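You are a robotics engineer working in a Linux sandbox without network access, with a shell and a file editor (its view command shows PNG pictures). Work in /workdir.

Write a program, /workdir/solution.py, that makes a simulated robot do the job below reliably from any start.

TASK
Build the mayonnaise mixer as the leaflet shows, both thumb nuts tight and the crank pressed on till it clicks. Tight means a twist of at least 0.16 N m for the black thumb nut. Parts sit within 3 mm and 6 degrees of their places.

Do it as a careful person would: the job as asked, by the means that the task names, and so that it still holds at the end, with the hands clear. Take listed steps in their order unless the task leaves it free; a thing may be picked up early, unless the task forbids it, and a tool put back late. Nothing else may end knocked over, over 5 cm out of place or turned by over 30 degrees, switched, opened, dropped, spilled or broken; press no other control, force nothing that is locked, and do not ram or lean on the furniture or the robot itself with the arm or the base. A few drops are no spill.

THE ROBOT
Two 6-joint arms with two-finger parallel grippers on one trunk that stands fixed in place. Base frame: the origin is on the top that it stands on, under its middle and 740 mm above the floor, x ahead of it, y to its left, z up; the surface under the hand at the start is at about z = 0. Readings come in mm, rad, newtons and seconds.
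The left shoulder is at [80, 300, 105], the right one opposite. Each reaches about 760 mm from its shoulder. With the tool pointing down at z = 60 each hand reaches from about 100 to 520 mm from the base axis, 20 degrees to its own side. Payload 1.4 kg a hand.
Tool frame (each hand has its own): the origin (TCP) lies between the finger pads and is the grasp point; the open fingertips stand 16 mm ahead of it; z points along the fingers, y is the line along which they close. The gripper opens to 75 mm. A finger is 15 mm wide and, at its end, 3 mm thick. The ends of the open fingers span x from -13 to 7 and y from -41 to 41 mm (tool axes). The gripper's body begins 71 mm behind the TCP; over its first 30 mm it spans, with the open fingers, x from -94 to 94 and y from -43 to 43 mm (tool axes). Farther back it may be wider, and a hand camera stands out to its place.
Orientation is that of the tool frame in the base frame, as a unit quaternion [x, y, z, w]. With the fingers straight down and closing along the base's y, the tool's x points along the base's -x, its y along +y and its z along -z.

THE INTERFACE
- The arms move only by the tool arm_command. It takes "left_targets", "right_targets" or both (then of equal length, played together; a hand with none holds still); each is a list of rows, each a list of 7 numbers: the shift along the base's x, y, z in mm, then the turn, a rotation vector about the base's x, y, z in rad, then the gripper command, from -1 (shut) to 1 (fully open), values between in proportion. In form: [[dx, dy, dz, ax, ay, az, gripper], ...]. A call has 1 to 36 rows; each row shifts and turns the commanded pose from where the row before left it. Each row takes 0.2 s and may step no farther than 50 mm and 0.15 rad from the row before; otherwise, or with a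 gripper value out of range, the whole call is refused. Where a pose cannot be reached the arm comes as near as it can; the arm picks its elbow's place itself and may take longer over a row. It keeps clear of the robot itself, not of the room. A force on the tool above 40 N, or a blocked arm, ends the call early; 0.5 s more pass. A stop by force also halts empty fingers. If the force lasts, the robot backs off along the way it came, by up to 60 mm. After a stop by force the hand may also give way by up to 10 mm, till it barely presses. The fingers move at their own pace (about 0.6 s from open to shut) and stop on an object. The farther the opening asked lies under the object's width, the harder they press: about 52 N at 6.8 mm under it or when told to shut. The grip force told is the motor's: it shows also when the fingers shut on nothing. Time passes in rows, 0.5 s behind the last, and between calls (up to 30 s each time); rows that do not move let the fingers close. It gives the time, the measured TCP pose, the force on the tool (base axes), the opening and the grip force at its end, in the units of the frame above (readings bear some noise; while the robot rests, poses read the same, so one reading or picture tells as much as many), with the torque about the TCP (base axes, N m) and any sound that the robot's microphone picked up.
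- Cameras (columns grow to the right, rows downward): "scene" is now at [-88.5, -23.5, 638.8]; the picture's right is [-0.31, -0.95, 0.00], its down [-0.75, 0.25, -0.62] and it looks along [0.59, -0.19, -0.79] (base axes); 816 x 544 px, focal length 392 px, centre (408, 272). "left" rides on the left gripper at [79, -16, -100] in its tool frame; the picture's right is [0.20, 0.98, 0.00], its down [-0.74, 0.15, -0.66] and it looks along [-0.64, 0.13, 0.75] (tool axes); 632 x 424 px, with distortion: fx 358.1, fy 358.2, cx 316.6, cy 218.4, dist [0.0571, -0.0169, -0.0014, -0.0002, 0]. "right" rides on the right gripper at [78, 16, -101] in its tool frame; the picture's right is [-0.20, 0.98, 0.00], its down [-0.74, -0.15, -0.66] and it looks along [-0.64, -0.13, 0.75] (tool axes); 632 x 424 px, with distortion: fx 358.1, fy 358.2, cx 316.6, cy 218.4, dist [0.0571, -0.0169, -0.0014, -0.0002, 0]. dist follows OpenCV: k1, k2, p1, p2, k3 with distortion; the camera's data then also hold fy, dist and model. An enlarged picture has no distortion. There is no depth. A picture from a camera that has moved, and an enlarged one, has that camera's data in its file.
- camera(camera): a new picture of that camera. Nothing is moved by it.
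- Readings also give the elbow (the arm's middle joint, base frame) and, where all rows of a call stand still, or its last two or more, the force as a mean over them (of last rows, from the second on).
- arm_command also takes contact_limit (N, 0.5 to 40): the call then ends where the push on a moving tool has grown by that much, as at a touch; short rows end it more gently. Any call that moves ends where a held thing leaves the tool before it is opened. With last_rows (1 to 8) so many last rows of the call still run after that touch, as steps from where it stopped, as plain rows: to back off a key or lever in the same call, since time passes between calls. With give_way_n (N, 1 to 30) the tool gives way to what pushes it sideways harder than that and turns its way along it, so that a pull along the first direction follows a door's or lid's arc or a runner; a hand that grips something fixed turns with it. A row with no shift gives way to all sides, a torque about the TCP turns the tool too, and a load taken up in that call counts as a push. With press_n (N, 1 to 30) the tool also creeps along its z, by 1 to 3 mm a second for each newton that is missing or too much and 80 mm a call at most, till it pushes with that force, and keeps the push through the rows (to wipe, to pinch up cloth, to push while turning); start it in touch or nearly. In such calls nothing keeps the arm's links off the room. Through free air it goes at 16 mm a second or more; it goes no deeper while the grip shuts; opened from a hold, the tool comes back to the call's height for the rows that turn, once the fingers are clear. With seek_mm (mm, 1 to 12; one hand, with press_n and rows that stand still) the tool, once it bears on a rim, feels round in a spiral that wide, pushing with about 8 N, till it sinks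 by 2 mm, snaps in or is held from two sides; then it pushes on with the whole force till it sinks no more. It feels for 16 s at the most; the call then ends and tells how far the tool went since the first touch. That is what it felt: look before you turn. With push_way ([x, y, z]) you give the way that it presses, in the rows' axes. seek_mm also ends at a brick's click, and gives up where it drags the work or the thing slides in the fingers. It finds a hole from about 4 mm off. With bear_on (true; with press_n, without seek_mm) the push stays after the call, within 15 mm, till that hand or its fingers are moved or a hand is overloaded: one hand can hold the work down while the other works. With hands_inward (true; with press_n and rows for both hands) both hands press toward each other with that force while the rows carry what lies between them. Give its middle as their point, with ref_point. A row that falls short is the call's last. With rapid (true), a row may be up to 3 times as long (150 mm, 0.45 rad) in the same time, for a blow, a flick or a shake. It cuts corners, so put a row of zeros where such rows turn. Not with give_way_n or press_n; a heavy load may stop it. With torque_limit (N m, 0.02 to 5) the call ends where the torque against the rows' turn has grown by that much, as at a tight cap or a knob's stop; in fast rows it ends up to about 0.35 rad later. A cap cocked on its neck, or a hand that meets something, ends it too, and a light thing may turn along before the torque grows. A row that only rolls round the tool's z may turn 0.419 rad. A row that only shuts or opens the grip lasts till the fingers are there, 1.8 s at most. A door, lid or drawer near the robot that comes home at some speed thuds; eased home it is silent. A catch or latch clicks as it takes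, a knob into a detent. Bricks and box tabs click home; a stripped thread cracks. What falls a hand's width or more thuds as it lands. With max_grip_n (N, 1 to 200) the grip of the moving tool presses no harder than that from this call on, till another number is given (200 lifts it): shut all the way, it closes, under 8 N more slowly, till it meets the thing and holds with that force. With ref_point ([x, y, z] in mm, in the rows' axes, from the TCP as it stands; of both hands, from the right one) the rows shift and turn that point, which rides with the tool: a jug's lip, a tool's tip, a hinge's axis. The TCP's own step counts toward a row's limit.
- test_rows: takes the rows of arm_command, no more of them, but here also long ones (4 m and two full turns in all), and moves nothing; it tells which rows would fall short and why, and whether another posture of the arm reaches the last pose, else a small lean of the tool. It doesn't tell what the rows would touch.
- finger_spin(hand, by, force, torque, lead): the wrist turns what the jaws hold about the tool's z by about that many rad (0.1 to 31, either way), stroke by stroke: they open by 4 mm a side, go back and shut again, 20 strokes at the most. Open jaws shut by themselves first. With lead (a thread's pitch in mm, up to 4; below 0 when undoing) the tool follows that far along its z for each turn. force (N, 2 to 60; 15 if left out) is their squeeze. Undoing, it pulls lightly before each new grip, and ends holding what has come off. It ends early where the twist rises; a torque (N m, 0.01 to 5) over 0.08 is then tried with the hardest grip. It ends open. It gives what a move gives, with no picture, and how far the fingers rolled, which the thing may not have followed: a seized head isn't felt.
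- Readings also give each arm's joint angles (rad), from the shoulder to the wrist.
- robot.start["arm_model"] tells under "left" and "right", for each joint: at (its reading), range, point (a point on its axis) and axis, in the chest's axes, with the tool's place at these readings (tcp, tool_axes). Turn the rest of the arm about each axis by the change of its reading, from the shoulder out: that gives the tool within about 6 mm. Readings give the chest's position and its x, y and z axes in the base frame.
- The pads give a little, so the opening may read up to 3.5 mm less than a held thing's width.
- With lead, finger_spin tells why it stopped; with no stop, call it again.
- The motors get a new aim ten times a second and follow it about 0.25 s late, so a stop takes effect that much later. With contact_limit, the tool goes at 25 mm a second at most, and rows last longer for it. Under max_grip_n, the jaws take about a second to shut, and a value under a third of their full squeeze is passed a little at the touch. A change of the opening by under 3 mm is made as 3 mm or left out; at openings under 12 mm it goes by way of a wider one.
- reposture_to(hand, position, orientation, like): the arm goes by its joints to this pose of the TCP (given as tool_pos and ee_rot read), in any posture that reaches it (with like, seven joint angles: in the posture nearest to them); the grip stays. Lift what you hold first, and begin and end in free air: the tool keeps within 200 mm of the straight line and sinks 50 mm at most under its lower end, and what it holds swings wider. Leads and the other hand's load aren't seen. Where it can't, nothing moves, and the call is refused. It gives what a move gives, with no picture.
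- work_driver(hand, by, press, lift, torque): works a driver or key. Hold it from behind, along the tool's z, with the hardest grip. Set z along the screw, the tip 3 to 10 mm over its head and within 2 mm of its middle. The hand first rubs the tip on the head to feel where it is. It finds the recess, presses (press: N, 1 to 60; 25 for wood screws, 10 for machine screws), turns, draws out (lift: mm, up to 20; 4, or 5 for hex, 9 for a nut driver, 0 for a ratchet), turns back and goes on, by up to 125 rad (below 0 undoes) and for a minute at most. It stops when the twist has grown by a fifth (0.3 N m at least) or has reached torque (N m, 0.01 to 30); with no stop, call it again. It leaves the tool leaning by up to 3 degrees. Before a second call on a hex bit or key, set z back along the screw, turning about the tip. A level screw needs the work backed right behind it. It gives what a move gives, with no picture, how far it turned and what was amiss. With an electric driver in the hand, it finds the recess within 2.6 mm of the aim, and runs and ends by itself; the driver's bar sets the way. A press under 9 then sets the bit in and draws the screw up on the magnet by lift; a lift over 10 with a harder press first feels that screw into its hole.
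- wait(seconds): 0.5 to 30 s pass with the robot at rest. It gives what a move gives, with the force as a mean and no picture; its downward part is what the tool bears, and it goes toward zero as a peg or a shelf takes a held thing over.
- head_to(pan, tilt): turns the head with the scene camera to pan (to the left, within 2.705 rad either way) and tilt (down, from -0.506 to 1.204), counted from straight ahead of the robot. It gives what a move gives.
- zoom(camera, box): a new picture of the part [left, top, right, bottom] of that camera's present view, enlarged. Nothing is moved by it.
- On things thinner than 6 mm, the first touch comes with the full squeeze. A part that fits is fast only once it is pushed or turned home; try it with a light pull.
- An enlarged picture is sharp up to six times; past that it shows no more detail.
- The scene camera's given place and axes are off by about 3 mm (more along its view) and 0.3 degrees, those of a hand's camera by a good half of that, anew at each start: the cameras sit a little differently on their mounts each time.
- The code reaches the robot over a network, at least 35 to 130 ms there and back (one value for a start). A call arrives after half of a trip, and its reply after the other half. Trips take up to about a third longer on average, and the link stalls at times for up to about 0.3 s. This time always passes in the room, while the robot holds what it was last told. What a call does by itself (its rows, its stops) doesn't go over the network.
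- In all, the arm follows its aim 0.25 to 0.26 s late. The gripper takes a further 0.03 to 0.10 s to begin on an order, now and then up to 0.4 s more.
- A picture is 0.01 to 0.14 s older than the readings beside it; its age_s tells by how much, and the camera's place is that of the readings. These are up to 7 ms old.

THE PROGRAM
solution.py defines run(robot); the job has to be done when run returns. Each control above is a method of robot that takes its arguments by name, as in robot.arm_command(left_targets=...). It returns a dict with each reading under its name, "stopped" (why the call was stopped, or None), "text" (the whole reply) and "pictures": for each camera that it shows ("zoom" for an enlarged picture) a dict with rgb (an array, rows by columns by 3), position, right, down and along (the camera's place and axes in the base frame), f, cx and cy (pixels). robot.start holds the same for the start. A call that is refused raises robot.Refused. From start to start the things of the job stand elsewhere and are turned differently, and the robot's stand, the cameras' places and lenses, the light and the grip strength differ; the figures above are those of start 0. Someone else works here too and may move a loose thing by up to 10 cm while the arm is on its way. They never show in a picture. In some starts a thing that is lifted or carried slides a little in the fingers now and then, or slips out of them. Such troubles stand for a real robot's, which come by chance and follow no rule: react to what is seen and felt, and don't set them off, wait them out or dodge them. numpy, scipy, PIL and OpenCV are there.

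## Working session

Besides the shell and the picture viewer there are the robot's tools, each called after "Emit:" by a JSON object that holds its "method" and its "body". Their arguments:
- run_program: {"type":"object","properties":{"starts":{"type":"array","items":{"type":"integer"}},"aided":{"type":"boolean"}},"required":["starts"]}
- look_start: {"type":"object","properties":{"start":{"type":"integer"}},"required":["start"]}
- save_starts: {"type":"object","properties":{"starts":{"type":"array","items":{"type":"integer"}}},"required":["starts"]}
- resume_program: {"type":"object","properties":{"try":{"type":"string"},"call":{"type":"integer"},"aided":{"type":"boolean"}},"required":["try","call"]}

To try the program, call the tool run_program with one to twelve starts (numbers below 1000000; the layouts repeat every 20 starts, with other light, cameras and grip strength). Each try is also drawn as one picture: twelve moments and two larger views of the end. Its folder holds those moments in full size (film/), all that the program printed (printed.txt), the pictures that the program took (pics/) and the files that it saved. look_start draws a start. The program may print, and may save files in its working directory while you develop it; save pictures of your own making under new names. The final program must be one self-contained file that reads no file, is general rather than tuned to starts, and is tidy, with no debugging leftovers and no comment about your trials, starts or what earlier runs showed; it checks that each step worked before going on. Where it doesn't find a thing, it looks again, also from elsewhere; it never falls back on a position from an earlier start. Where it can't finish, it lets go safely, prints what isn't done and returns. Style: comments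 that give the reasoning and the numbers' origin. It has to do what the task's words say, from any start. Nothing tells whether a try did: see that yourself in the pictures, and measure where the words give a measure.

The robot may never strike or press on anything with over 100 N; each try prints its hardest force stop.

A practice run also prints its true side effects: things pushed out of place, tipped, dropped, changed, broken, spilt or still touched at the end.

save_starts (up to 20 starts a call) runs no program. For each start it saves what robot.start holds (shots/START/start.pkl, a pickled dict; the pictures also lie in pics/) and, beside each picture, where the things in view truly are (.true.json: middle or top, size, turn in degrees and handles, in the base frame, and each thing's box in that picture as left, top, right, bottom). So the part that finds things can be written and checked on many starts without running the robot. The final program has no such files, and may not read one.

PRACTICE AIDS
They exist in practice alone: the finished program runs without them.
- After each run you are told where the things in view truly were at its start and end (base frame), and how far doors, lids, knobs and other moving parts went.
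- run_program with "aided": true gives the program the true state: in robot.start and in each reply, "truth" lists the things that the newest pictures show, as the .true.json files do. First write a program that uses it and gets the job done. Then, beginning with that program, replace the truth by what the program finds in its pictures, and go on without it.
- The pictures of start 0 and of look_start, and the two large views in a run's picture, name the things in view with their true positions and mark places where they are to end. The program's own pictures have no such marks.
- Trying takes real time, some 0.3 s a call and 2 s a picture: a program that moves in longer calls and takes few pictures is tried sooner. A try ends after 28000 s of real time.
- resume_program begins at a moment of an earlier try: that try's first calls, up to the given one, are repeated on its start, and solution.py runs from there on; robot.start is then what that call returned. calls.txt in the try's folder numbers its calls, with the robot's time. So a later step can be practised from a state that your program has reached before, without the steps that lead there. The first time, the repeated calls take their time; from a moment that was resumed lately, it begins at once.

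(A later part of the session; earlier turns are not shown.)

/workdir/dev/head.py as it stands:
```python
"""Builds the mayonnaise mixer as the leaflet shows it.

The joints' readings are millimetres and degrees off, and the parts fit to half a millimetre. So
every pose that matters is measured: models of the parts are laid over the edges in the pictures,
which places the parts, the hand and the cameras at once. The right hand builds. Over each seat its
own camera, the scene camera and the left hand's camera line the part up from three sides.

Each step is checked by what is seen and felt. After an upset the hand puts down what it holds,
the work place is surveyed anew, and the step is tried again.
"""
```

```bash
cd /workdir; ls; ls dev; wc -l dev/p*.py dev/head.py; cat dev/build.py; cat dev/run_dev.py
```

```text
dev
pics
runs
shots
solution.py
start0
states
__pycache__
brief.sh
build.py
dbg.py
devlog.py
ex.py
ex2.py
head.py
kin0.py
models_dev.py
p1_geom.py
p2_vision.py
p3_kin.py
p4_parts.py
p5_arm.py
p6_find.py
p7_bench.py
p8_plan.py
p9_job.py
run_dev.py
sheet.py
vc.py
vl.py
   266 dev/p1_geom.py
   238 dev/p2_vision.py
   112 dev/p3_kin.py
   231 dev/p4_parts.py
   215 dev/p5_arm.py
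   141 dev/p6_find.py
   277 dev/p7_bench.py
   302 dev/p8_plan.py
   495 dev/p9_job.py
    10 dev/head.py
  2287 total
"""concatenate the parts into one file: python build.py OUT"""
import re,sys,ast,glob
out=open('/workdir/dev/head.py').read()
for f in sorted(glob.glob('/workdir/dev/p[1-9]_*.py')):
    out+=''.join(l for l in open(f) if '#DEV' not in l)
out=re.sub(r'\n{4,}','\n\n\n',out).rstrip()+'\n'
open(sys.argv[1],'w').write(out)
tree=ast.parse(out)
# unused names, crudely
names={}
for n in ast.walk(tree):
    if isinstance(n,(ast.FunctionDef,ast.ClassDef)): names.setdefault(n.name,0)
    if isinstance(n,ast.Name) and isinstance(n.ctx,ast.Store): names.setdefault(n.id,0)
    if isinstance(n,ast.Attribute) and isinstance(n.ctx,ast.Store): names.setdefault(n.attr,0)
    if isinstance(n,ast.alias): names.setdefault(n.asname or n.name,0)
for n in ast.walk(tree):
    if isinstance(n,ast.Name) and isinstance(n.ctx,ast.Load) and n.id in names: names[n.id]+=1
    if isinstance(n,ast.Attribute) and isinstance(n.ctx,ast.Load) and n.attr in names: names[n.attr]+=1
print('unused:',[k for k,v in names.items() if not v and k not in('run','_','__init__')])
for fn in ast.walk(tree):
    if isinstance(fn,ast.FunctionDef):
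        st={n.id for n in ast.walk(fn) if isinstance(n,ast.Name) and isinstance(n.ctx,ast.Store)}|{a.arg for a in fn.args.args}
        ld={n.id for n in ast.walk(fn) if isinstance(n,ast.Name) and isinstance(n.ctx,ast.Load)}
        if st-ld-{'_','self'}: print('  unused in',fn.name,st-ld-{'_','self'})
import builtins
top=set(names)|set(dir(builtins))|{a.arg for n in ast.walk(tree) if isinstance(n,ast.arguments) for a in n.args+n.kwonlyargs+[x for x in (n.vararg,n.kwarg) if x]}|{n.name for n in ast.walk(tree) if isinstance(n,ast.ExceptHandler)}
print('undefined:',{n.id for n in ast.walk(tree) if isinstance(n,ast.Name) and n.id not in top})
L=out.splitlines(); print(len(L),'lines; over 125:',[i+1 for i,l in enumerate(L) if len(l)>125])
print([l.strip() for l in L if 'print(' in l])
import sys; sys.path.insert(0,'/workdir/dev')
from p9_job import *
import devlog, pickle, traceback, re, time
np.set_printoptions(linewidth=200,suppress=True,precision=3)
def run(robot):
    robot=devlog.Counting(robot); out=sys.stdout; sys.stdout=open('log.txt','w',buffering=1)
    try:
        if robot.start['time_s']>0: job=devlog.restore(robot); import ex2; ex2.go(job)
        else: job=Job(robot); job.get_ready()
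        try: job.build()
        except Upset as u: print('Stopping:',u)
        checkpoint(job,'end')
        job.withdraw()
        print('LEFT',[p.name for p in job.parts if not p.done],'cpu',round(time.process_time()))
    except Exception: traceback.print_exc(file=sys.stdout)
    sys.stdout=out
    for l in open('log.txt'):
        if re.match(r'[a-zA-Z ]+: |LEFT|Traceback|\w+Error',l): print(l[:130].rstrip())
    devlog.save(); pickle.dump(robot.truth,open('truth.pkl','wb'))
```

```bash
cd /workdir; python dev/build.py /tmp/sol_built.py; wc /tmp/sol_built.py; sed -n 1,420p /tmp/sol_built.py
```

```text
unused: ['rough']
  unused in likely {'rough'}
  unused in get_ready {'sure'}
undefined: set()
2236 lines; over 125: [668, 756, 766, 769, 771, 917, 1281, 1305, 1348, 1378, 1418, 1444, 1446, 1453, 1504, 1556, 1610, 1675, 1691, 1858, 2019]
['print(f"The {nut.name} took a twist of {twist:.2f} N m.")', 'print(f"{part.name}: {upset}")', 'print(f"On leaving: {upset}")', 'print(f"Stopping: {upset}")', 'print(f"Not built in: {\', \'.join(left)}." if left else "The mixer is built.")']
  2236  15152 116001 /tmp/sol_built.py
"""Builds the mayonnaise mixer as the leaflet shows it.

The joints' readings are millimetres and degrees off, and the parts fit to half a millimetre. So
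every pose that matters is measured: models of the parts are laid over the edges in the pictures,
which places the parts, the hand and the cameras at once. The right hand builds. Over each seat its
own camera, the scene camera and the left hand's camera line the part up from three sides.

Each step is checked by what is seen and felt. After an upset the hand puts down what it holds,
the work place is surveyed anew, and the step is tried again.
"""
import functools
import itertools
import re

import cv2
import numpy as np
from scipy.linalg import eigvalsh
from scipy.sparse.csgraph import dijkstra
from scipy.spatial.distance import cdist
from scipy.spatial.transform import Rotation


# ------------------------------------------------------------------ poses
# A pose is a 4 x 4 matrix; lengths are mm, angles rad.

X, Y, Z = np.eye(3)
deg = np.radians
norm = np.linalg.norm


def pose(p=(0, 0, 0), R=None):
    T = np.eye(4)
    T[:3, 3] = p
    if R is not None:
        T[:3, :3] = R
    return T


def rot(v):
    return Rotation.from_rotvec(v).as_matrix()


def rotvec(R):
    return Rotation.from_matrix(R[..., :3, :3]).as_rotvec()


def up(height):
    return pose(Z * height)


def turn(v):
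    return pose(R=rot(v))


def inv(T):
    return pose(-T[:3, :3].T @ T[:3, 3], T[:3, :3].T)


def true_up(T):
    """T with its axes made square again, so that rounding errors don't pile up."""
    U, _, Vt = np.linalg.svd(T[:3, :3])
    return pose(T[:3, 3], U @ Vt)


def apply(T, points):
    return np.asarray(points, float) @ T[:3, :3].T + T[:3, 3]


def unit(v):
    return v / (norm(v, axis=-1, keepdims=True) + 1e-12)


def angle(a, b):
    return np.arccos(np.clip(unit(a) @ unit(b), -1, 1))


def swing(a, b):
    """The shortest turn that takes direction a to b, as a rotation vector."""
    axis = np.cross(a, b)
    if norm(axis) < 1e-9:
        axis = np.cross(a, X if abs(a[0]) < 0.9 else Y)
    return unit(axis) * angle(a, b)


def moved(T, step):
    """T shifted by step[:3] and turned about its own origin by step[3:] (outer axes)."""
    return pose(T[:3, 3] + step[:3], rot(step[3:]) @ T[:3, :3])


def step_to(A, B):
    """The step for which moved(A, step) is B."""
    return np.r_[B[:3, 3] - A[:3, 3], rotvec(B[:3, :3] @ A[:3, :3].T)]


# ------------------------------------------------------------------ shapes

class Shape:
    """A thing's form in its own frame, built of turned pieces, blocks and balls.

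    The one description gives the edges to look for in pictures, tells what hides what,
    and gives distances for keeping clear."""

    def __init__(self, pitch=1.5, slack=0.1):
        self.pitch = pitch                      # mm between the points on an edge
        self.slack = slack                      # mm by which the real thing may differ
        self.lines = np.zeros((0, 6))           # point and direction of sharp edges
        self.cones = np.zeros((0, 8))           # x, y, z0, z1, r0, r1, has an outline, bore
        self.rounds = []                        # wires and rounded edges: the ends of the axis, radius, is a wire
        self.blocks = []                        # each: its planes (normal, offset)
        self.balls = np.zeros((0, 4))           # centre and radius
        self.skin = np.zeros((0, 3))            # points on the surface, its corners among them

    def line(self, a, b):
        a, b = np.array(a, float), np.array(b, float)
        n = int(norm(b - a) / self.pitch + 0.613) or 1
        points = a + np.outer((np.arange(n) + 0.5) / n, b - a)
        self.lines = np.r_[self.lines, np.c_[points, np.tile(unit(b - a), (n, 1))]]
        return self

    def path(self, *points):
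            self.line(a, b)
        return self

    def circle(self, r, z, at=(0, 0)):
        a = np.linspace(0, 2 * np.pi, int(2 * np.pi * r / self.pitch + 8.613), endpoint=False)
        c, s = np.cos(a), np.sin(a)
        self.lines = np.r_[self.lines, np.c_[at[0] + r * c, at[1] + r * s, z + 0 * a, -s, c, 0 * a]]
        return self

    def turned(self, profile, at=(0, 0), rims=None, outline=True, bore=0):
        """A solid of revolution through (radius, height) pairs from the bottom up.
        rims: which of these pairs show as sharp circles (all, if left out).
        With a bore it is a thin or clear wall, which hides nothing."""
        around = np.arange(16) * np.pi / 8
        for (r0, z0), (r1, z1) in zip(profile, profile[1:]):
            if z1 > z0:
                self.cones = np.r_[self.cones, [[*at, z0, z1, r0, r1, outline, bore]]]
                for r, z in np.linspace((r0, z0), (r1, z1), int((z1 - z0) / 25) + 2):
                    a = around[::1 if r > 15 else 2 if r > 5 else 4]
                    self.skin = np.r_[self.skin, np.c_[at[0] + r * np.cos(a), at[1] + r * np.sin(a), z + 0 * a]]
        for i, (r, z) in enumerate(profile):
            if rims is None or i in rims:
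                self.circle(r, z, at)
        return self

    def box(self, xs, ys, zs, edges=True):
        corners = np.array(list(itertools.product(xs, ys, zs)), float)
        for i, j in itertools.combinations(range(8), 2):
            if i ^ j in (1, 2, 4):
                self.skin = np.r_[self.skin, np.linspace(*corners[[i, j]], int(norm(corners[i] - corners[j]) / 15) + 2)]
                if edges:
                    self.line(corners[i], corners[j])
        self.blocks.append(np.c_[np.r_[-np.eye(3), np.eye(3)], np.r_[corners[0], -corners[7]]])
        return self

    def slab(self, x, y, height, r):
        """A plate of half-widths x and y, whose upper edges are rounded by r."""
        corners = np.array([(i * (x - r), j * (y - r), height - r) for i, j in ((1, 1), (1, -1), (-1, -1), (-1, 1))])
        self.rounds += [(a, b, r, False) for a, b in zip(corners, np.roll(corners, -1, 0))]
        return self.box((1 - x, x - 1), (1 - y, y - 1), (0, height - r), False).box(
            (r - x, x - r), (r - y, y - r), (0, height), False)

    def wire(self, r, *points):
        self.rounds += [(a, b, r, True) for a, b in zip(np.array(points), np.array(points[1:]))]
        return self

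    def beads(self, balls):
        self.balls = np.r_[self.balls, balls]
        self.skin = np.r_[self.skin, *[balls[:, :3] + balls[:, 3:] * way for way in (-1, 1)]]
        return self

    def edges(self, eye):
        """Sharp edges, and the outlines that the turned pieces have when seen from eye."""
        out = [self.lines]
        for x, y, z0, z1, r0, r1, outline, _ in self.cones:
            k = (r1 - r0) / (z1 - z0)
            cos = (r0 + k * (eye[2] - z0)) / (np.hypot(eye[0] - x, eye[1] - y) + 1e-9)
            n = int((z1 - z0) / self.pitch + 0.213)
            if outline and n and abs(cos) < 1:
                h = (np.arange(n) + 0.5) / n * (z1 - z0)
                for a in np.arctan2(eye[1] - y, eye[0] - x) + np.arccos(cos) * np.array([1, -1]):
                    along = np.array([k * np.cos(a), k * np.sin(a), 1])
                    foot = [x + r0 * np.cos(a), y + r0 * np.sin(a), z0]
                    out.append(np.c_[foot + np.outer(h, along), np.tile(unit(along), (n, 1))])
        for a, b, r, wire in self.rounds:
            way, n = unit(b - a), int(norm(b - a) / self.pitch)
            across = unit(np.cross(way, eye - a))
            for side in (across, -across):
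                # On its near side a plate's rounded edge has no outline; it shades off into its shadow.
                if wire or (side @ np.cross(Z, way) > 0 and side[2] > -0.2):
                    out.append(np.c_[np.linspace(a, b, n) + r * side, np.tile(way, (n, 1))])
        return np.concatenate(out)

    def middle(self):
        return (self.skin.min(0) + self.skin.max(0)) / 2

    def radius(self):
        return norm(self.skin - self.middle, axis=1).max()

    def hides(self, points, eye, grow=-0.25):
        """Which points are hidden from eye. Shrunk a little, a solid leaves its own edges in view."""
        hidden = np.zeros(len(points), bool)
        middle, radius = self.middle, self.radius
        rays = eye - points
        t = np.clip(((middle - points) * rays).sum(1) / (rays * rays).sum(1), 0, 1)
        near = norm(points + t[:, None] * rays - middle, axis=1) < radius + grow + 1
        p, d = points[near], rays[near]
        hit = np.zeros(len(p), bool)
        x, y, z0, z1, r0, r1 = self.cones[self.cones[:, 7] == 0, :6].T
        if len(x) and len(p):
            px, py, pz = p[:, :1] - x, p[:, 1:2] - y, p[:, 2:]
            dx, dy, dz = d[:, :1], d[:, 1:2], d[:, 2:] + 1e-9
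            ta, tb = (z0 - grow / 2 - pz) / dz, (z1 + grow / 2 - pz) / dz
            t0, t1 = np.maximum(np.minimum(ta, tb), 0), np.minimum(np.maximum(ta, tb), 1)
            k = (r1 - r0) / (z1 - z0)
            r, dr = r0 + grow + k * (pz - z0), k * dz
            a, b, c = dx * dx + dy * dy - dr * dr, px * dx + py * dy - r * dr, px * px + py * py - r * r
            inside = [(a * t + 2 * b) * t + c < 0 for t in (t0, t1, np.clip(-b / (a + 1e-12), t0, t1))]
            hit |= ((t1 > t0) & np.any(inside, 0)).any(1)
        for planes in self.blocks if len(p) else []:
            gap, rate = p @ planes[:, :3].T + planes[:, 3] - grow, d @ planes[:, :3].T + 1e-12
            t = -gap / rate
            hit |= np.where(rate < 0, t, 0).max(1).clip(0) < np.where(rate > 0, t, 1).min(1).clip(None, 1)
        # A camera isn't hidden by its own housing.
        balls = self.balls[norm(self.balls[:, :3] - eye, axis=1) > self.balls[:, 3] + 20]
        if len(balls) and len(p):
            to, way = balls[:, :3] - eye, -unit(d)
            t = (way @ to.T).clip(0, norm(d, axis=1)[:, None])
            hit |= ((to * to).sum(1) - 2 * t * (way @ to.T) + t * t < (balls[:, 3] + grow) ** 2).any(1)
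        hidden[near] = hit
        return hidden

    def distance(self, points):
        """How far each point is from the solid; below naught inside it."""
        best = np.full(len(points), 1e9)
        x, y, z0, z1, r0, r1, _, bore = self.cones.T
        if len(x):
            z, r = points[:, 2:], np.hypot(points[:, :1] - x, points[:, 1:2] - y)
            k = (r1 - r0) / (z1 - z0)
            side = (r - r0 - k * (np.clip(z, z0, z1) - z0)) / np.hypot(1, k)
            side = np.where(bore > 0, np.maximum(side, bore - r), side)
            end = np.maximum(z0 - z, z - z1)
            best = np.where((side > 0) & (end > 0), np.hypot(side, end), np.maximum(side, end)).min(1)
        for planes in self.blocks:
            gaps = points @ planes[:, :3].T + planes[:, 3]
            best = np.minimum(best, norm(gaps.clip(0), axis=1) + gaps.max(1).clip(None, 0))
        if len(self.balls):
            best = np.minimum(best, (cdist(points, self.balls[:, :3]) - self.balls[:, 3]).min(1))
        return best


class Body:
    """A frame, with or without a shape, that stands in the room or rides on a parent."""

    def __init__(self, name, shape=None, T=None, parent=None, grow=-0.25):
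        self.name, self.shape, self.parent, self.grow = name, shape, parent, grow
        self.local = np.eye(4) if T is None else T

    @property
    def T(self):
        return self.local if self.parent is None else self.parent.T @ self.local

    @T.setter
    def T(self, T):
        self.local = true_up(T if self.parent is None else inv(self.parent.T) @ T)

    def attach(self, parent):
        T = self.T
        self.parent = parent
        self.T = T

    def rides_on(self, other):
        return self is other or (self.parent is not None and self.parent.rides_on(other))


# ------------------------------------------------------------------ pictures

WAYS = 8            # edge directions told apart in a search


def camera_pose(data):
    return true_up(pose(data["position"], np.c_[data["right"], data["down"], data["along"]]))


class Picture:
    """A picture without distortion; camera is the Body whose pose it was taken from."""

    def __init__(self, data, camera):
        self.rgb, self.camera = data["rgb"], camera
        # Pixel centres lie at whole numbers here, half a pixel from the camera's count.
        self.f, self.centre = data["f"], np.array([data["cx"], data["cy"]]) - 0.5
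        self.size = np.array(self.rgb.shape[1::-1])
        if "dist" in data:
            # A 5 % longer lens keeps the straightened picture free of empty borders.
            lens, straight = (np.array([[fx, 0, self.centre[0]], [0, fy, self.centre[1]], [0, 0, 1]])
                              for fx, fy in ((self.f, data["fy"]), (1.05 * self.f,) * 2))
            grid = cv2.initUndistortRectifyMap(lens, np.array(data["dist"], float), None, straight,
                                               self.rgb.shape[1::-1], cv2.CV_32FC1)
            self.rgb = cv2.remap(self.rgb, *grid, cv2.INTER_CUBIC, borderMode=cv2.BORDER_REPLICATE)
            self.f *= 1.05
        # On a log scale an edge counts the same in the light and in the shade.
        self.log = cv2.GaussianBlur(np.log(self.rgb.astype(np.float32) + 25), (0, 0), 0.8)
        self.maps = {}

    def project(self, points):
        p = apply(inv(self.camera.T), points)
        return self.centre + self.f * p[..., :2] / np.maximum(p[..., 2:], 1)

    def ray(self, pixel):
        return self.camera.T[:3, :3] @ np.r_[(np.asarray(pixel) - self.centre) / self.f, 1]

    def shows(self, points, border=3):
        uv = self.project(points)
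        return ((uv > border) & (uv < self.size - 1 - border)).all(-1) & \
               (apply(inv(self.camera.T), points)[..., 2] > 20)

    def pixel(self, point):
        """The width of a pixel at that point, in mm."""
        return apply(inv(self.camera.T), point)[..., 2] / self.f

    def normals(self, points, directions):
        along = unit(self.project(points + 0.05 * directions) - self.project(points))
        return np.c_[-along[:, 1], along[:, 0]]

    def sample(self, image, uv):
        flat = uv.reshape(len(uv), -1, 2).astype(np.float32)
        out = cv2.remap(image, flat, None, cv2.INTER_LINEAR, borderMode=cv2.BORDER_REPLICATE)
        return out.reshape(uv.shape[:-1] + image.shape[2:])

    def crossings(self, uv, normals, reach, keep=5):
        """The strongest edges that cross each normal within reach: offsets (px) and strengths (0..1)."""
        offsets = np.arange(-reach - 2, reach + 3)
        along = np.c_[normals[:, 1], -normals[:, 0]]
        grid = uv[:, None, None] + offsets[:, None, None] * normals[:, None, None] \
            + np.array([-1.5, 0, 1.5])[:, None] * along[:, None, None]
        strip = self.sample(self.log, grid)
        across = norm((strip[:, 2:] - strip[:, :-2]).mean(2), axis=-1) / 2
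        askew = norm(strip[:, 1:-1, 2] - strip[:, 1:-1, 0], axis=-1) / 3
        before, here, after = across[:, :-2], across[:, 1:-1], across[:, 2:]
        peak = (here > before) & (here >= after)
        shift = 0.5 * (before - after) / np.minimum(before - 2 * here + after, -1e-9)
        # Grain gives slopes of about 0.01 a pixel; an edge that runs askew is another edge.
        strength = peak * here ** 2 / (here ** 2 + 0.03 ** 2 + (2.5 * askew[:, 1:-1]) ** 2)
        best = np.argsort(-strength, axis=1)[:, :keep]
        return (np.take_along_axis(offsets[2:-2] + shift.clip(-1, 1), best, 1),
                np.take_along_axis(strength, best, 1))

    def edge_maps(self, shrink):
        """For each direction, how much an edge runs that way nearby. Clutter, which has edges of
        all directions, comes out as naught."""
        if shrink not in self.maps:
            small = cv2.resize(self.log, None, fx=1 / shrink, fy=1 / shrink, interpolation=cv2.INTER_AREA)
            gx, gy = (cv2.Scharr(small, -1, i, 1 - i) / 32 for i in (1, 0))
            xx, yy, xy = (gx * gx).sum(2), (gy * gy).sum(2), (gx * gy).sum(2)
            way = np.arctan2(2 * xy, xx - yy) / 2
            strength = (xx + yy) / (xx + yy + 0.04 ** 2)
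            maps = np.array([cv2.GaussianBlur(cv2.dilate(strength * np.cos(way - k * np.pi / WAYS) ** 10,
                                                         np.ones((2, 2))), (0, 0), 0.7) for k in range(WAYS)])
            self.maps[shrink] = maps - maps.mean(0)
        return self.maps[shrink]


def hidden(points, eye, blockers):
    out = np.zeros(len(points), bool)
    for other in blockers:
        back = inv(other.T)
        out[~out] = other.shape.hides(apply(back, points[~out]), apply(back, eye), other.grow)
    return out


def visible_edges(body, picture, blockers, spacing=3.0, border=3):
    """The points of the body's edges that this picture can show, some spacing pixels apart
    (in the body's frame), and their directions."""
    T, eye = body.T, picture.camera.T[:3, 3]
    edges = body.shape.edges(apply(inv(T), eye))
    points, directions = apply(T, edges[:, :3]), edges[:, 3:] @ T[:3, :3].T
    seen_length = norm(np.cross(directions, unit(points - eye)), axis=1)
    share = np.minimum(body.shape.pitch * seen_length / np.maximum(picture.pixel(points), 1e-3) / spacing, 1)
    keep = picture.shows(points, border) & (np.diff(np.floor(np.cumsum(share)), prepend=0) > 0)
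    keep[keep] = ~hidden(points[keep], eye, [body] + [b for b in blockers if b is not body])
    return edges[keep]


class Match:
    """The edges found round one body's edges in one picture."""

    def __init__(self, body, picture, blockers, reach):
        self.body, self.picture = body, picture
        self.edges = visible_edges(body, picture, blockers)
        if len(self.edges):
            points = apply(body.T, self.edges[:, :3])
            self.uv = picture.project(points)
            self.normals = picture.normals(points, self.edges[:, 3:] @ body.T[:3, :3].T)
            self.offsets, self.strengths = picture.crossings(self.uv, self.normals, reach)

    def misses(self, blur):
        """The points, how far (px) the likely edge lies from each, and how sure that is."""
        points = apply(self.body.T, self.edges[:, :3])
        miss = self.offsets - ((self.picture.project(points) - self.uv) * self.normals).sum(1)[:, None]
        weight = self.strengths * np.exp(-0.5 * (miss / blur) ** 2)
        total = weight.sum(1)
        return points, (weight * miss).sum(1) / (total + 1e-9), total / (total + 0.15)

    def gradient(self, points):
        """How far the points cross their normals in the picture for each mm of shift in the room."""
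        C = self.picture.camera.T
        p = apply(inv(C), points)
        g = np.c_[self.normals, -(self.normals * p[:, :2]).sum(1) / p[:, 2]] * (self.picture.f / p[:, 2:])
        return g @ C[:3, :3].T


def loose(shift, tilt, z=None, yaw=None):
    """A covariance for a pose: mm and degrees; z and yaw, about the room's upright, may differ."""
    return np.diag(np.r_[shift, shift, shift if z is None else z,
                         deg([tilt, tilt, tilt if yaw is None else yaw])] ** 2 + 1e-10)
```

```bash
cd /workdir; sed -n 420,860p /tmp/sol_built.py
```

```text
def fit(pictures, bodies, free, blockers, reach=8, expected=None):
    """Move the free frames till the bodies' edges lie on those in the pictures.

    free maps each frame to the covariance of its pose about the expected one (by default, where
    it is now). reach is how many pixels off the edges may be at first; each round halves it.
    Returns for each body, and for each picture, how surely each of its edge points was found."""
    frames = list(free)
    expected = {f: (expected or {}).get(f, f.local) for f in frames}
    prior = [np.linalg.inv(free[f]) for f in frames]
    blur = reach / 2
    while True:
        matches = [Match(b, p, blockers, int(2.5 * blur + 1.5)) for p in pictures for b in bodies]
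        matches = [m for m in matches if len(m.edges)]
        for width in (blur, blur * 0.85, blur * 0.7, blur * 0.6):
            H, g = np.zeros((6 * len(frames),) * 2), np.zeros(6 * len(frames))
            for i, f in enumerate(frames):
                at = slice(6 * i, 6 * i + 6)
                H[at, at] = prior[i]
                g[at] = prior[i] @ step_to(f.T, expected[f] if f.parent is None else f.parent.T @ expected[f])
            for m in matches:
                points, miss, sure = m.misses(width)
                slope = m.gradient(points)
                J = np.hstack([np.c_[slope, np.cross(points - f.T[:3, 3], slope)]
                               * (m.body.rides_on(f) - m.picture.camera.rides_on(f)) for f in frames])
                # Neighbouring points err alike, so each counts as if it were 1.5 px unsure, or more;
                # and however many there are, they can't place a thing better than its form is known.
                slack = m.body.shape.slack / m.picture.pixel(points)
                weighted = J.T * (sure / (max(1.5, 1.5 * width) ** 2 + slack ** 2 * len(points) / 2))
                H += weighted @ J
                g += weighted @ miss
            step = np.linalg.solve(H, g)
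            changes = [inv(f.T) @ moved(f.T, step[6 * i:6 * i + 6]) for i, f in enumerate(frames)]
            for f, change in zip(frames, changes):
                f.local = true_up(f.local @ change)
        if blur < 1.3:
            break
        blur = max(blur / 2, 1.2)
    return {b: [m.misses(0.8)[2] for m in matches if m.body is b] for b in bodies}


def slide(maps, uv, layers, reach):
    """The mean of maps[layer] at the points uv, for every shift of up to reach pixels.
    The layers count about alike, however many points each has."""
    total = np.zeros((len(maps),) + (2 * reach + 1,) * 2, np.float32)
    height, width = maps.shape[1:]
    for (u, v), k in zip(np.round(uv).astype(int) - reach, layers):
        u0, v0, u1, v1 = max(u, 0), max(v, 0), min(u + 2 * reach + 1, width), min(v + 2 * reach + 1, height)
        if u1 > u0 and v1 > v0:
            total[k, v0 - v:v1 - v, u0 - u:u1 - u] += maps[k, v0:v1, u0:u1]
    counts = np.bincount(layers, minlength=len(maps))
    weights = 1 / (counts + 0.5 * counts.mean())
    return np.tensordot(weights, total, 1) / (weights @ counts)


def way_of(normals):
    return np.round(np.arctan2(normals[:, 1], normals[:, 0]) * WAYS / np.pi).astype(int) % WAYS


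def aim_camera(picture, frame, bodies, blockers, doubt, tries=4):
    """Poses of the frame that carries the camera, drawn from the covariance doubt, at which the
    bodies' edges lie best on the picture's; the best first."""
    start, camera, rng = frame.T, inv(frame.T) @ picture.camera.T, np.random.default_rng(0)
    edges = [(b.T, visible_edges(b, picture, blockers, 6)) for b in bodies]
    points = np.concatenate([apply(T, e[:, :3]) for T, e in edges])
    directions = np.concatenate([e[:, 3:] @ T[:3, :3].T for T, e in edges])
    if len(points) < 20:
        return []
    every, shrink = len(points) // 250 + 1, 3
    points, layers = points[::every], way_of(picture.normals(points, directions))[::every]
    maps = np.pad(picture.edge_maps(shrink), ((0, 0), (20, 20), (20, 20)))
    counts = np.bincount(layers)
    weights = 1 / (counts + 0.5 * counts.mean())[layers]

    def aimed(T, reach):
        """Each drawn pose is also turned about the camera, which only slides the picture."""
        C = T @ camera
        p = apply(inv(C), points)
        uv = (picture.centre + picture.f * p[:, :2] / np.maximum(p[:, 2:], 1) + 0.5) // shrink + 20
        u, v = uv.clip(10, np.array(maps.shape[:0:-1]) - 11).astype(int).T[:, :, None, None]
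        shifts = np.arange(-reach, reach + 1)
        score = np.tensordot(weights, maps[layers[:, None, None], v + shifts[:, None], u + shifts], 1)
        v, u = shifts[list(np.unravel_index(score.argmax(), score.shape))] * shrink / picture.f
        return score.max(), C @ turn([v, -u, 0]) @ inv(camera)

    found, centres = [], [start]
    for spread, count, reach in ((1.2, 500, 8), (0.4, 40, 3), (0.15, 30, 2)):
        found += [aimed(moved(T, step), reach) for T in centres
                  for step in spread * rng.multivariate_normal(np.zeros(6), doubt, count)]
        centres = []
        for _, T in sorted(found, key=lambda item: -item[0]):
            if len(centres) < 8 and all(norm(step_to(T, other) * [1, 1, 1, 200, 200, 200]) > 8 for other in centres):
                centres.append(T)
    return centres[:tries]


# ------------------------------------------------------------------ an arm's geometry
# Lengths from robot.start["arm_model"], turned back to the posture with all links square.

SHOULDERS = {"left": np.array([60.0, 300.0, 105.0]), "right": np.array([60.0, -300.0, 105.0])}
SHOULDER_OUT, UPPER_ARM, FOREARM, FOREARM_UP, WRIST = 20.0, 264.0, 245.0, 60.0, 74.0
TCP_IN_WRIST = np.array([44.0, 0.0, 166.3])     # tool axes: the fingers stand off the roll axis
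# The elbow's end is set short of the stretched arm, whose joints would swing far for a small shift.
LOWEST = np.array([-2.583, -1.536, 0.5, -1.536, 0.035, -2.059])
HIGHEST = np.array([3.019, 2.059, 3.054, 1.536, 3.107, 2.059])
TOOL_IN_ROLL = np.c_[-Z, Y, X]


def about(axis, angles):
    """The turn about that axis, for one angle or an array of them."""
    K, a = np.cross(np.eye(3), axis), np.asarray(angles)[..., None, None]
    return np.eye(3) + np.sin(a) * K + (1 - np.cos(a)) * (K @ K)


def links(q, base):
    """Frames of the upper arm, the forearm, the wrist and the tool, for one or many postures."""
    q = np.asarray(q, float)
    q1, q2, q3, q4, q5, q6 = np.moveaxis(q, -1, 0)
    waist = about(Z, q1)
    upper, fore, wrist = (waist @ about(Y, a) for a in (q2, q2 + q3 - np.pi / 2, q2 + q3 + q4 - np.pi / 2))
    tool = wrist @ about(Z, np.pi / 2 - q5) @ about(X, q6) @ TOOL_IN_ROLL
    shoulder = base + waist @ (SHOULDER_OUT * X)
    elbow = shoulder + upper @ (UPPER_ARM * Z)
    centre = elbow + fore @ [FOREARM, 0, FOREARM_UP] + wrist @ (WRIST * X)
    T = np.zeros((4,) + q.shape[:-1] + (4, 4))
    T[..., :3, :3] = upper, fore, wrist, tool
    T[..., :3, 3] = shoulder, elbow, centre, centre + tool @ TCP_IN_WRIST
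    T[..., 3, 3] = 1
    return T


def inverse(T, base):
    """The posture (elbow up) for one or many tool poses; NaN where the arm is too short."""
    R = T[..., :3, :3]
    centre = T[..., :3, 3] - R @ TCP_IN_WRIST - base
    q1 = np.arctan2(centre[..., 1], centre[..., 0])
    M = about(Z, -q1) @ R @ TOOL_IN_ROLL.T
    pitch = np.arctan2(-M[..., 2, 0], M[..., 0, 0])
    q5 = np.pi / 2 - np.arcsin(M[..., 1, 0].clip(-1, 1))
    q6 = np.arctan2(-M[..., 1, 2], M[..., 1, 1])
    out = np.hypot(centre[..., 0], centre[..., 1]) - SHOULDER_OUT - WRIST * np.cos(pitch)
    up = centre[..., 2] + WRIST * np.sin(pitch)
    fore, span = np.hypot(FOREARM, FOREARM_UP), np.hypot(out, up)
    cos = (span ** 2 - UPPER_ARM ** 2 - fore ** 2) / (2 * UPPER_ARM * fore)
    bend = np.arccos(np.where(abs(cos) < 1, cos, np.nan))
    q2 = np.arctan2(out, up) - np.arctan2(fore * np.sin(bend), UPPER_ARM + fore * np.cos(bend))
    q3 = bend + np.arctan2(FOREARM_UP, FOREARM)
    return np.stack([q1, q2, q3, pitch - q2 - q3 + np.pi / 2, q5, q6], -1)


def jacobian(q):
    """The tool's step (mm, rad) for each joint's rad."""
    T, *others = links(q + 1e-5 * np.eye(7, 6, -1), np.zeros(3))[3]
    return np.array([step_to(T, other) for other in others]).T / 1e-5


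def room_in_joints(q):
    """How far the tightest joint is from its end; below naught where there is no such posture."""
    return np.nan_to_num(np.minimum(q - LOWEST, HIGHEST - q).min(-1), nan=-1)


# ------------------------------------------------------------------ an arm's bulk
# Measured in the scene camera's pictures of the arm; tool axes unless told otherwise.

TIP = 16.0                                      # the fingertips stand this far ahead of the TCP
# Along a finger, from its tip back: z, the x of its slanted edge, and its thickness.
FINGER = np.array([(TIP, -6, 2.8), (-12, -30, 7), (-38, -53, 18), (-56, -95, 26), (-80, -95, 26)])
FINGER_EDGE = 6.3                               # the x of its straight edge, which faces the camera


def finger_balls():
    """Balls that fill the finger on the +y side, with its pad at y = 0."""
    balls = []
    for z in (14.6, 11.5, 8, 4, -1, -7, -14, -23, -34, -48, -66):
        back, thick = (np.interp(-z, -FINGER[:, 0], FINGER[:, k]) for k in (1, 2))
        r = thick / 2
        balls += [(x, r, z, r) for x in np.linspace(back + r, FINGER_EDGE - r, 4 if z > 10 else 5)]
    return np.array(balls)


def finger_outline(side):
    """The outline of a finger as its hand's camera sees it."""
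    points = [(6.6, 25.8, -56.4), (6.8, 7.1, -11.5), (6.1, 2.8, 15.8), (6.1, 0, 15.8), (-5.9, 0, 15.8),
              (-30, 0.75, -12.3), (-53, 2.4, -38.3)]
    shape = Shape(slack=0.05).path(*np.array(points) * [1, side, 1])
    shape.skin = np.array(points)
    return shape


FINGER_BALLS = finger_balls()
# All but the fingers are given 4 mm more than they measure, since nothing aims them.
BALLS_ON_LINKS = (
    np.array([(0, 0, z, 48) for z in (90, 150, 210, 264)], float),
    np.array([(30, 0, 55, 55)] + [(x, 0, 60, 42) for x in (85, 135, 185)], float),
    np.array([(-74, 0, 0, 48), (-35, 0, 25, 42), (0, 0, 38, 42), (0, 0, 0, 38)], float),
    np.array([(x, y, -80, 21) for x in (-82, -56, -30, -5) for y in (-28, 0, 28)]
             + [(-44, 0, -108, 36), (-44, 0, -138, 36), (-84, 0, -108, 24)], float))


def hand_balls(opening, camera):
    """The gripper's balls at that opening, with the camera on its stalk."""
    finger = FINGER_BALLS + [0, opening / 2, 0, 0]
    housing = camera[:3, 3] - 19 * camera[:3, 2]
    stalk = np.c_[np.linspace((0, 0, -120), housing, 7)[:-1], np.full(6, 11)]
    return np.r_[finger, finger * [1, -1, 1, 1], BALLS_ON_LINKS[3], stalk, [[*housing, 25]]]


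# ------------------------------------------------------------------ the kit
# Sizes were measured by laying these shapes over enlarged pictures of the parts. Each frame has
# z up from the part's underside as built in, and x along the stand toward the crank's end.

POSTS, JAR_AT, BEARINGS, AXLE, BOSS = (-95, 95), (-20, 0), (-39, -1), (48, 0), (-20, -38)
BOARD_TOP, REST_TOP = 12, 20                    # above the table
FOOT_TOP, POST_TOP, ROD_TOP = 12, 128, 176      # above the stand's underside
BOARD_HALF = np.array([160.5, 340.5])


def stand_shape():
    shape = Shape().turned([(59, FOOT_TOP), (59, 23.4)], JAR_AT, rims=[1], bore=53).circle(55, 23.4, JAR_AT)
    for x in POSTS:
        shape.turned([(7.9, FOOT_TOP), (7.9, POST_TOP), (3, POST_TOP), (3, ROD_TOP - 1), (2, ROD_TOP)], (x, 0), [0, 1, 4])
    return shape


def rack_shape():
    """The two cups and the two sleeves that are fixed on the board, in the board's frame."""
    shape = Shape(slack=0.3)
    for at, outer, inner, top in (((-95, 295), 19.8, 15.7, 46.6), ((-95, 215), 19.8, 15.7, 46.6),
                                  ((115, -225), 8.4, 4.6, 30), ((115, -300), 8.4, 4.6, 30)):
        shape.turned([(outer, BOARD_TOP), (outer, top)], at, rims=[1], bore=inner).circle(inner, top, at)
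    return shape


def rests_shape():
    """The two bars on the board that the strap lies on."""
    return (Shape().box((22, 58), (-63.5, -56.5), (BOARD_TOP, REST_TOP), False)
            .box((22, 58), (76.5, 83.5), (BOARD_TOP, REST_TOP), False))


def room_shape():
    """The table, the two walls, and room for the cloths and tins beside the board; board's frame."""
    return (Shape(slack=1).box((-450, 400), (-600, 900), (-50, 0), False)
            .box((390, 440), (-600, 900), (0, 800), False).box((-900, 400), (-640, -585), (0, 800), False)
            .box((-180, 300), (365, 650), (0, 55), False).box((-70, 90), (-585, -405), (0, 45), False))


def leaflet_shape():
    """A sheet of 420 by 300 mm, x into it and z up along it, with the lines that frame its steps."""
    shape = Shape(4, 0.6).box((0, 8), (-210, 210), (0, 300), False).path((0, 210, 0), (0, 210, 300), (0, -210, 300), (0, -210, 0))
    for z in (7.5, 95, 183, 270):
        shape.line((0, -201, z), (0, 201, z))
    for y in np.linspace(-201, 201, 6):
        shape.line((0, y, 95), (0, y, 270))
    return shape


def gear_shape(teeth, tip, root, height):
    shape = Shape()
    for k in range(teeth):
        tooth = [np.array([r * np.cos(2 * np.pi * (k + at) / teeth), r * np.sin(2 * np.pi * (k + at) / teeth), height])
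                 for r, at in ((root, -0.325), (tip, -0.125), (tip, 0.125), (root, 0.325), (root, 0.675))]
        shape.path(*tooth)
        for corner in tooth[1:3]:
            shape.line(corner, corner - Z * height)
    return shape.turned([((tip + root) / 2, 0), ((tip + root) / 2, height)], rims=[], outline=False)


def bridge_shape():
    shape = Shape().box((-107, 107), (-26, 26), (0, 8))
    for x in POSTS:
        shape.turned([(9, 8), (9, 28)], (x, 0)).circle(3.5, 28, (x, 0))
    for x in BEARINGS:
        shape.circle(18.8, 8, (x, 0)).circle(16.6, 8, (x, 0))
    shape.turned([(10, 8), (10, 11), (4, 11), (4, 22.5), (3, 23.5)], AXLE, rims=[0, 1, 2, 4])
    return shape.turned([(10, 0), (10, 22)], BOSS).circle(6.3, 22, BOSS)


def beater_shape():
    shape = Shape().turned([(3, 0), (3, 98), (13.4, 98), (16.3, 101), (16.3, 109), (18.5, 109), (18.5, 112),
                            (4, 112), (4, 126), (3, 127)], rims=[2, 3, 5, 6, 7, 9])
    for a in np.arange(1, 8, 2) * np.pi / 4:
        shape.wire(1, *[(r * np.cos(a), r * np.sin(a), z) for r, z in ((2, 1), (13.7, 7.5), (13.7, 65), (3, 80))])
    # The loops take up the room that they sweep, but hide nothing.
    return shape.turned([(3, 0), (14.7, 8), (14.7, 65), (3, 81)], rims=[], outline=False, bore=0.1)


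def strap_shape():
    shape = Shape().box((-107, 107), (-14, 14), (0, 6)).circle(7.9, 6, AXLE)
    for x in POSTS:
        shape.circle(3.7, 6, (x, 0))
    return shape


def crank_shape():
    return (Shape().turned([(11.7, 0), (11.7, 17)]).circle(5.3, 0).box((10, 47), (-6, 6), (0, 5.6))
            .turned([(4.9, 5.6), (8.8, 16.5), (8.9, 31.7), (4.6, 37)], KNOB, rims=[3]))


KNOB = (41, 0)
PLAIN = 0.66                                    # the share of a thing's edges that a picture shows, as a rule
ROUND = np.arange(24) * np.pi / 12              # headings of the hand about a round hold


class Kind:
    """What is alike in parts of one sort.

    holds: where the fingers can take it, as (x, y, the height that they must stay above, width,
    headings, what speaks against it). guides: the heights above its seat at which it has to find
    a hole or a pin. tilts: in degrees, how it lies as laid out, and how it can lie after a fall.
    down: the tilts at which it can be put down. yaws: the turns about its own axis that look
    different. tint: its colour and some points inside the pieces that have it. spins: it may sit
    at any turn. leans: it can lean on the board's edge. sides: by how much the fingers may be
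    askew to its flanks. play: the tilts at which it can be brought in, as its holes are wide.
    pinches: its height, if it can be taken by its top and underside when it lies on its side.
    catch: the height at which a thread or a snap stops it from sinking any farther by itself.
    spares: more holds, which are too far from its hole to build it in by, but do to turn it over."""

    def __init__(self, shape, holds, guides, tilts=((0,), ()), down=(0,), yaws=(0,), tint=None, plain=PLAIN,
                 teeth=0, spins=True, leans=False, sides=(0,), play=(0,), pinches=(), catch=0, spares=()):
        self.shape, self.holds, self.guides, self.tilts, self.down = shape, holds, guides, tilts, down
        self.tint, self.plain, self.teeth, self.spins, self.leans = tint, plain, teeth, spins, leans
        self.sides, self.play, self.pinches, self.catch, self.spares = sides, play, pinches, catch, spares
        self.yaws = np.arange(3) * 2 * np.pi / 3 / teeth if teeth else yaws


def ring_of(radius, z):
    return np.c_[radius * np.cos(ROUND[::3]), radius * np.sin(ROUND[::3]), np.full(8, z)]


KINDS = {
    "jar": Kind(Shape().turned([(52, 0), (52, 105)], bore=48.6).circle(48.6, 105),
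                [(50.3 * np.cos(a), 50.3 * np.sin(a), 84, 3.4, [a + np.pi / 2, a - np.pi / 2], 0) for a in ROUND],
                guides=[9], plain=0.45),
    "bridge": Kind(bridge_shape(), [(*BOSS, 0, 20, ROUND, 0), (*BOSS, 8, 20, ROUND, 0)], guides=[48],
                   yaws=np.arange(72) * np.pi / 36, spins=False,
                   tint=("green", [(x, y, 8) for x in (-75, 25, 72) for y in (-18, 18)])),
    "beater": Kind(beater_shape(), [(0, 0, 112, 8, ROUND, 0), (0, 0, 80, 6, ROUND, 0.5)], guides=[108, 10], tilts=((0,), (88,)), down=(88,), teeth=4, plain=0.6),
    "small gear": Kind(gear_shape(25, 20.1, 17.3, 8).turned([(11, 8), (11, 15)]).circle(4.2, 15),
                       [(0, 0, 8, 22, ROUND, 0), (0, 0, 0, 40, ROUND, 0.3)], guides=[16], tilts=((0,), (180,)),
                       teeth=25, tint=("cream", ring_of(13, 8)), leans=True),
    "large gear": Kind(gear_shape(40, 31.2, 28.6, 8).turned([(10.7, 8), (10.7, 15), (7, 15), (7, 45), (5, 45),
                                                           (5, 57), (4, 58)], rims=[0, 1, 2, 3, 6]),
                       [(0, 0, 26, 14, ROUND, 0)], guides=[12.5], tilts=((0,), (118,)),
                       teeth=40, tint=("brass", ring_of(22, 5)), plain=0.62),
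    "strap": Kind(strap_shape(), [(x, 0, z, 28, [0, np.pi], abs(x) / 60 + z / 6 + 1)
                                  for x in (0, -10, 10, -20, 20) for z in (-6, -0.5)],
                  sides=(-15, -12, -9, 0, 9, 12, 15), play=(-8, -4, 0, 4, 8), guides=[41, 28, 20], yaws=np.arange(72) * np.pi / 36, spins=False,
                  tint=("steel", [(x, 0, 6) for x in (-75, -40, -5, 25, 72)])),
    "nut": Kind(Shape().turned([(6.5, 0), (6.5, 4.5), (13.3, 4.5), (13.3, 16)]).circle(3.1, 16).circle(3.1, 0),
                [(0, 0, 2, 26.6, ROUND, 0)], guides=[14], catch=6, tilts=((0,), (90, 180)), tint=("black", ring_of(8, 10)), leans=True),
    "crank": Kind(crank_shape(), [(0, 0, 1, 23.4, ROUND, 0), (0, 0, 6, 23.4, ROUND, 0.1)], guides=[13], catch=7,
                  tilts=((89, -89), (0,)), down=(0, 15, -15, 89, -89), spins=False, yaws=np.arange(36) * np.pi / 18, pinches=[17],
                  spares=[(*KNOB, 16, 17.8, ROUND, 1)],
                  tint=("red", [(*KNOB, z) for z in (17, 22, 27, 32)]), plain=0.58),
    "funnel": Kind(Shape().turned([(4.5, 0), (4.5, 20), (9, 20), (9, 39), (24, 59), (24, 73)],
                                  rims=[0, 2, 4, 5]).circle(20.4, 73),
                   [(0, 0, 57, 48, ROUND, 0), (0, 0, 22, 18, ROUND, 0.3)], guides=[20], tilts=((0,), (72, 180)), down=(72,)),
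    "pin": Kind(Shape().turned([(3.5, 0), (3.5, 59), (6, 59), (7.9, 61), (7.9, 74), (6, 76)], rims=[3, 4, 5]),
                [(0, 0, 63, 16, ROUND, 0)], guides=[50], tilts=((0,), (86, 180)), down=(86,), plain=0.56,
                tint=("red", [(0, 0, z) for z in (64, 68, 72)])),
}


class Part(Body):
    """A part of the mixer, and its seat: where the leaflet shows it, in the frame of what bears it."""

    def __init__(self, name, kind, bearer, seat):
        self.kind = KINDS[kind]
        super().__init__(name, self.kind.shape)
        self.bearer, self.seat = bearer, pose(seat)
        self.known = self.done = False
        self.fast = not self.kind.catch         # a thread has to be tight and a snap has to click; the rest only sit
        self.came_from = None                   # where it last lay on the board
        self.failed = []                        # poses of the tool in which it was taken to no avail

    @property
    def place(self):
        """Its seat on the bearer as that sits now. However a bearer has spun, the heading is the stand's."""
        T = self.bearer.T @ self.seat
        if isinstance(self.bearer, Part) and self.bearer.kind.spins:
            axes = self.bearer.place[:3, :3]
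            T[:3, :3] = rot(swing(axes[:, 2], T[:3, 2])) @ axes
        return T

    @property
    def height(self):
        return (inv(self.place) @ self.T)[2, 3]

    @property
    def threaded(self):
        """Is it over its seat, and low enough to be on its pins or in its hole?"""
        x, y, z = (inv(self.place) @ self.T)[:3, 3]
        return np.hypot(x, y) < 8 and -5 < z < self.kind.guides[0] + 3

    @property
    def caught(self):
        """Has it got as far as its thread or snap?"""
        return self.threaded and self.kind.catch > 0 and self.height < self.kind.catch + 2.5

    @property
    def guided(self):
        """Is it so far on all of its pins that it can't but stay on them?"""
        return self.threaded and self.height < self.kind.guides[-1] - 6

    def miss(self):
        """How far its middle is off its place, and how askew it is: mm and rad."""
        step = step_to(self.place @ pose(self.shape.middle), self.T @ pose(self.shape.middle))
        return norm(step[:3]), angle(self.T[:3, 2], self.place[:3, 2]) if self.kind.spins else norm(step[3:])

    @property
    def in_place(self):
        """The task allows 3 mm and 6 degrees; one degree is kept for the pictures' error."""
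        off, askew = self.miss()
        return off < 3 and askew < deg(5)

    def goals(self):
        """The poses in which it can be brought to its seat, and what speaks against each."""
        ways = list(itertools.product(ROUND if self.kind.spins else [0], deg(self.kind.play)))
        return (np.array([self.place @ turn(Z * yaw) @ turn(X * tilt) for yaw, tilt in ways]),
                np.array([30 * tilt ** 2 for _, tilt in ways]))


def parts_in_order(stand):
    """The parts in the order of the leaflet's steps 2 to 11; step 1, the stand, is there already."""
    jar = Part("jar", "jar", stand, (*JAR_AT, FOOT_TOP + 2))
    bridge = Part("bridge", "bridge", stand, (0, 0, POST_TOP))
    sides = ("left", "right")
    beaters = [Part(f"{side} beater", "beater", bridge, (x, 0, -100)) for side, x in zip(sides, BEARINGS)]
    gears = [Part(f"{side} small gear", "small gear", beater, (0, 0, 112)) for side, beater in zip(sides, beaters)]
    large = Part("large gear", "large gear", bridge, (*AXLE, 11))
    strap = Part("strap", "strap", stand, (0, 0, POST_TOP + 28))
    nuts = [Part(f"{side} thumb nut", "nut", stand, (x, 0, POST_TOP + 34)) for side, x in zip(sides, POSTS)]
    crank = Part("crank", "crank", large, (0, 0, 45))
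    funnel = Part("funnel", "funnel", bridge, (*BOSS, 2))
    return [jar, bridge, *beaters, *gears, large, strap, *nuts, crank, funnel, Part("drip pin", "pin", funnel, (0, 0, 23))]


# ------------------------------------------------------------------ driving an arm

# A moving joint trails its aim by about this much (rad); it is added to the aim beforehand.
FRICTION = np.array([0.007, 0.020, 0.019, 0.022, 0.017, 0.013])
```

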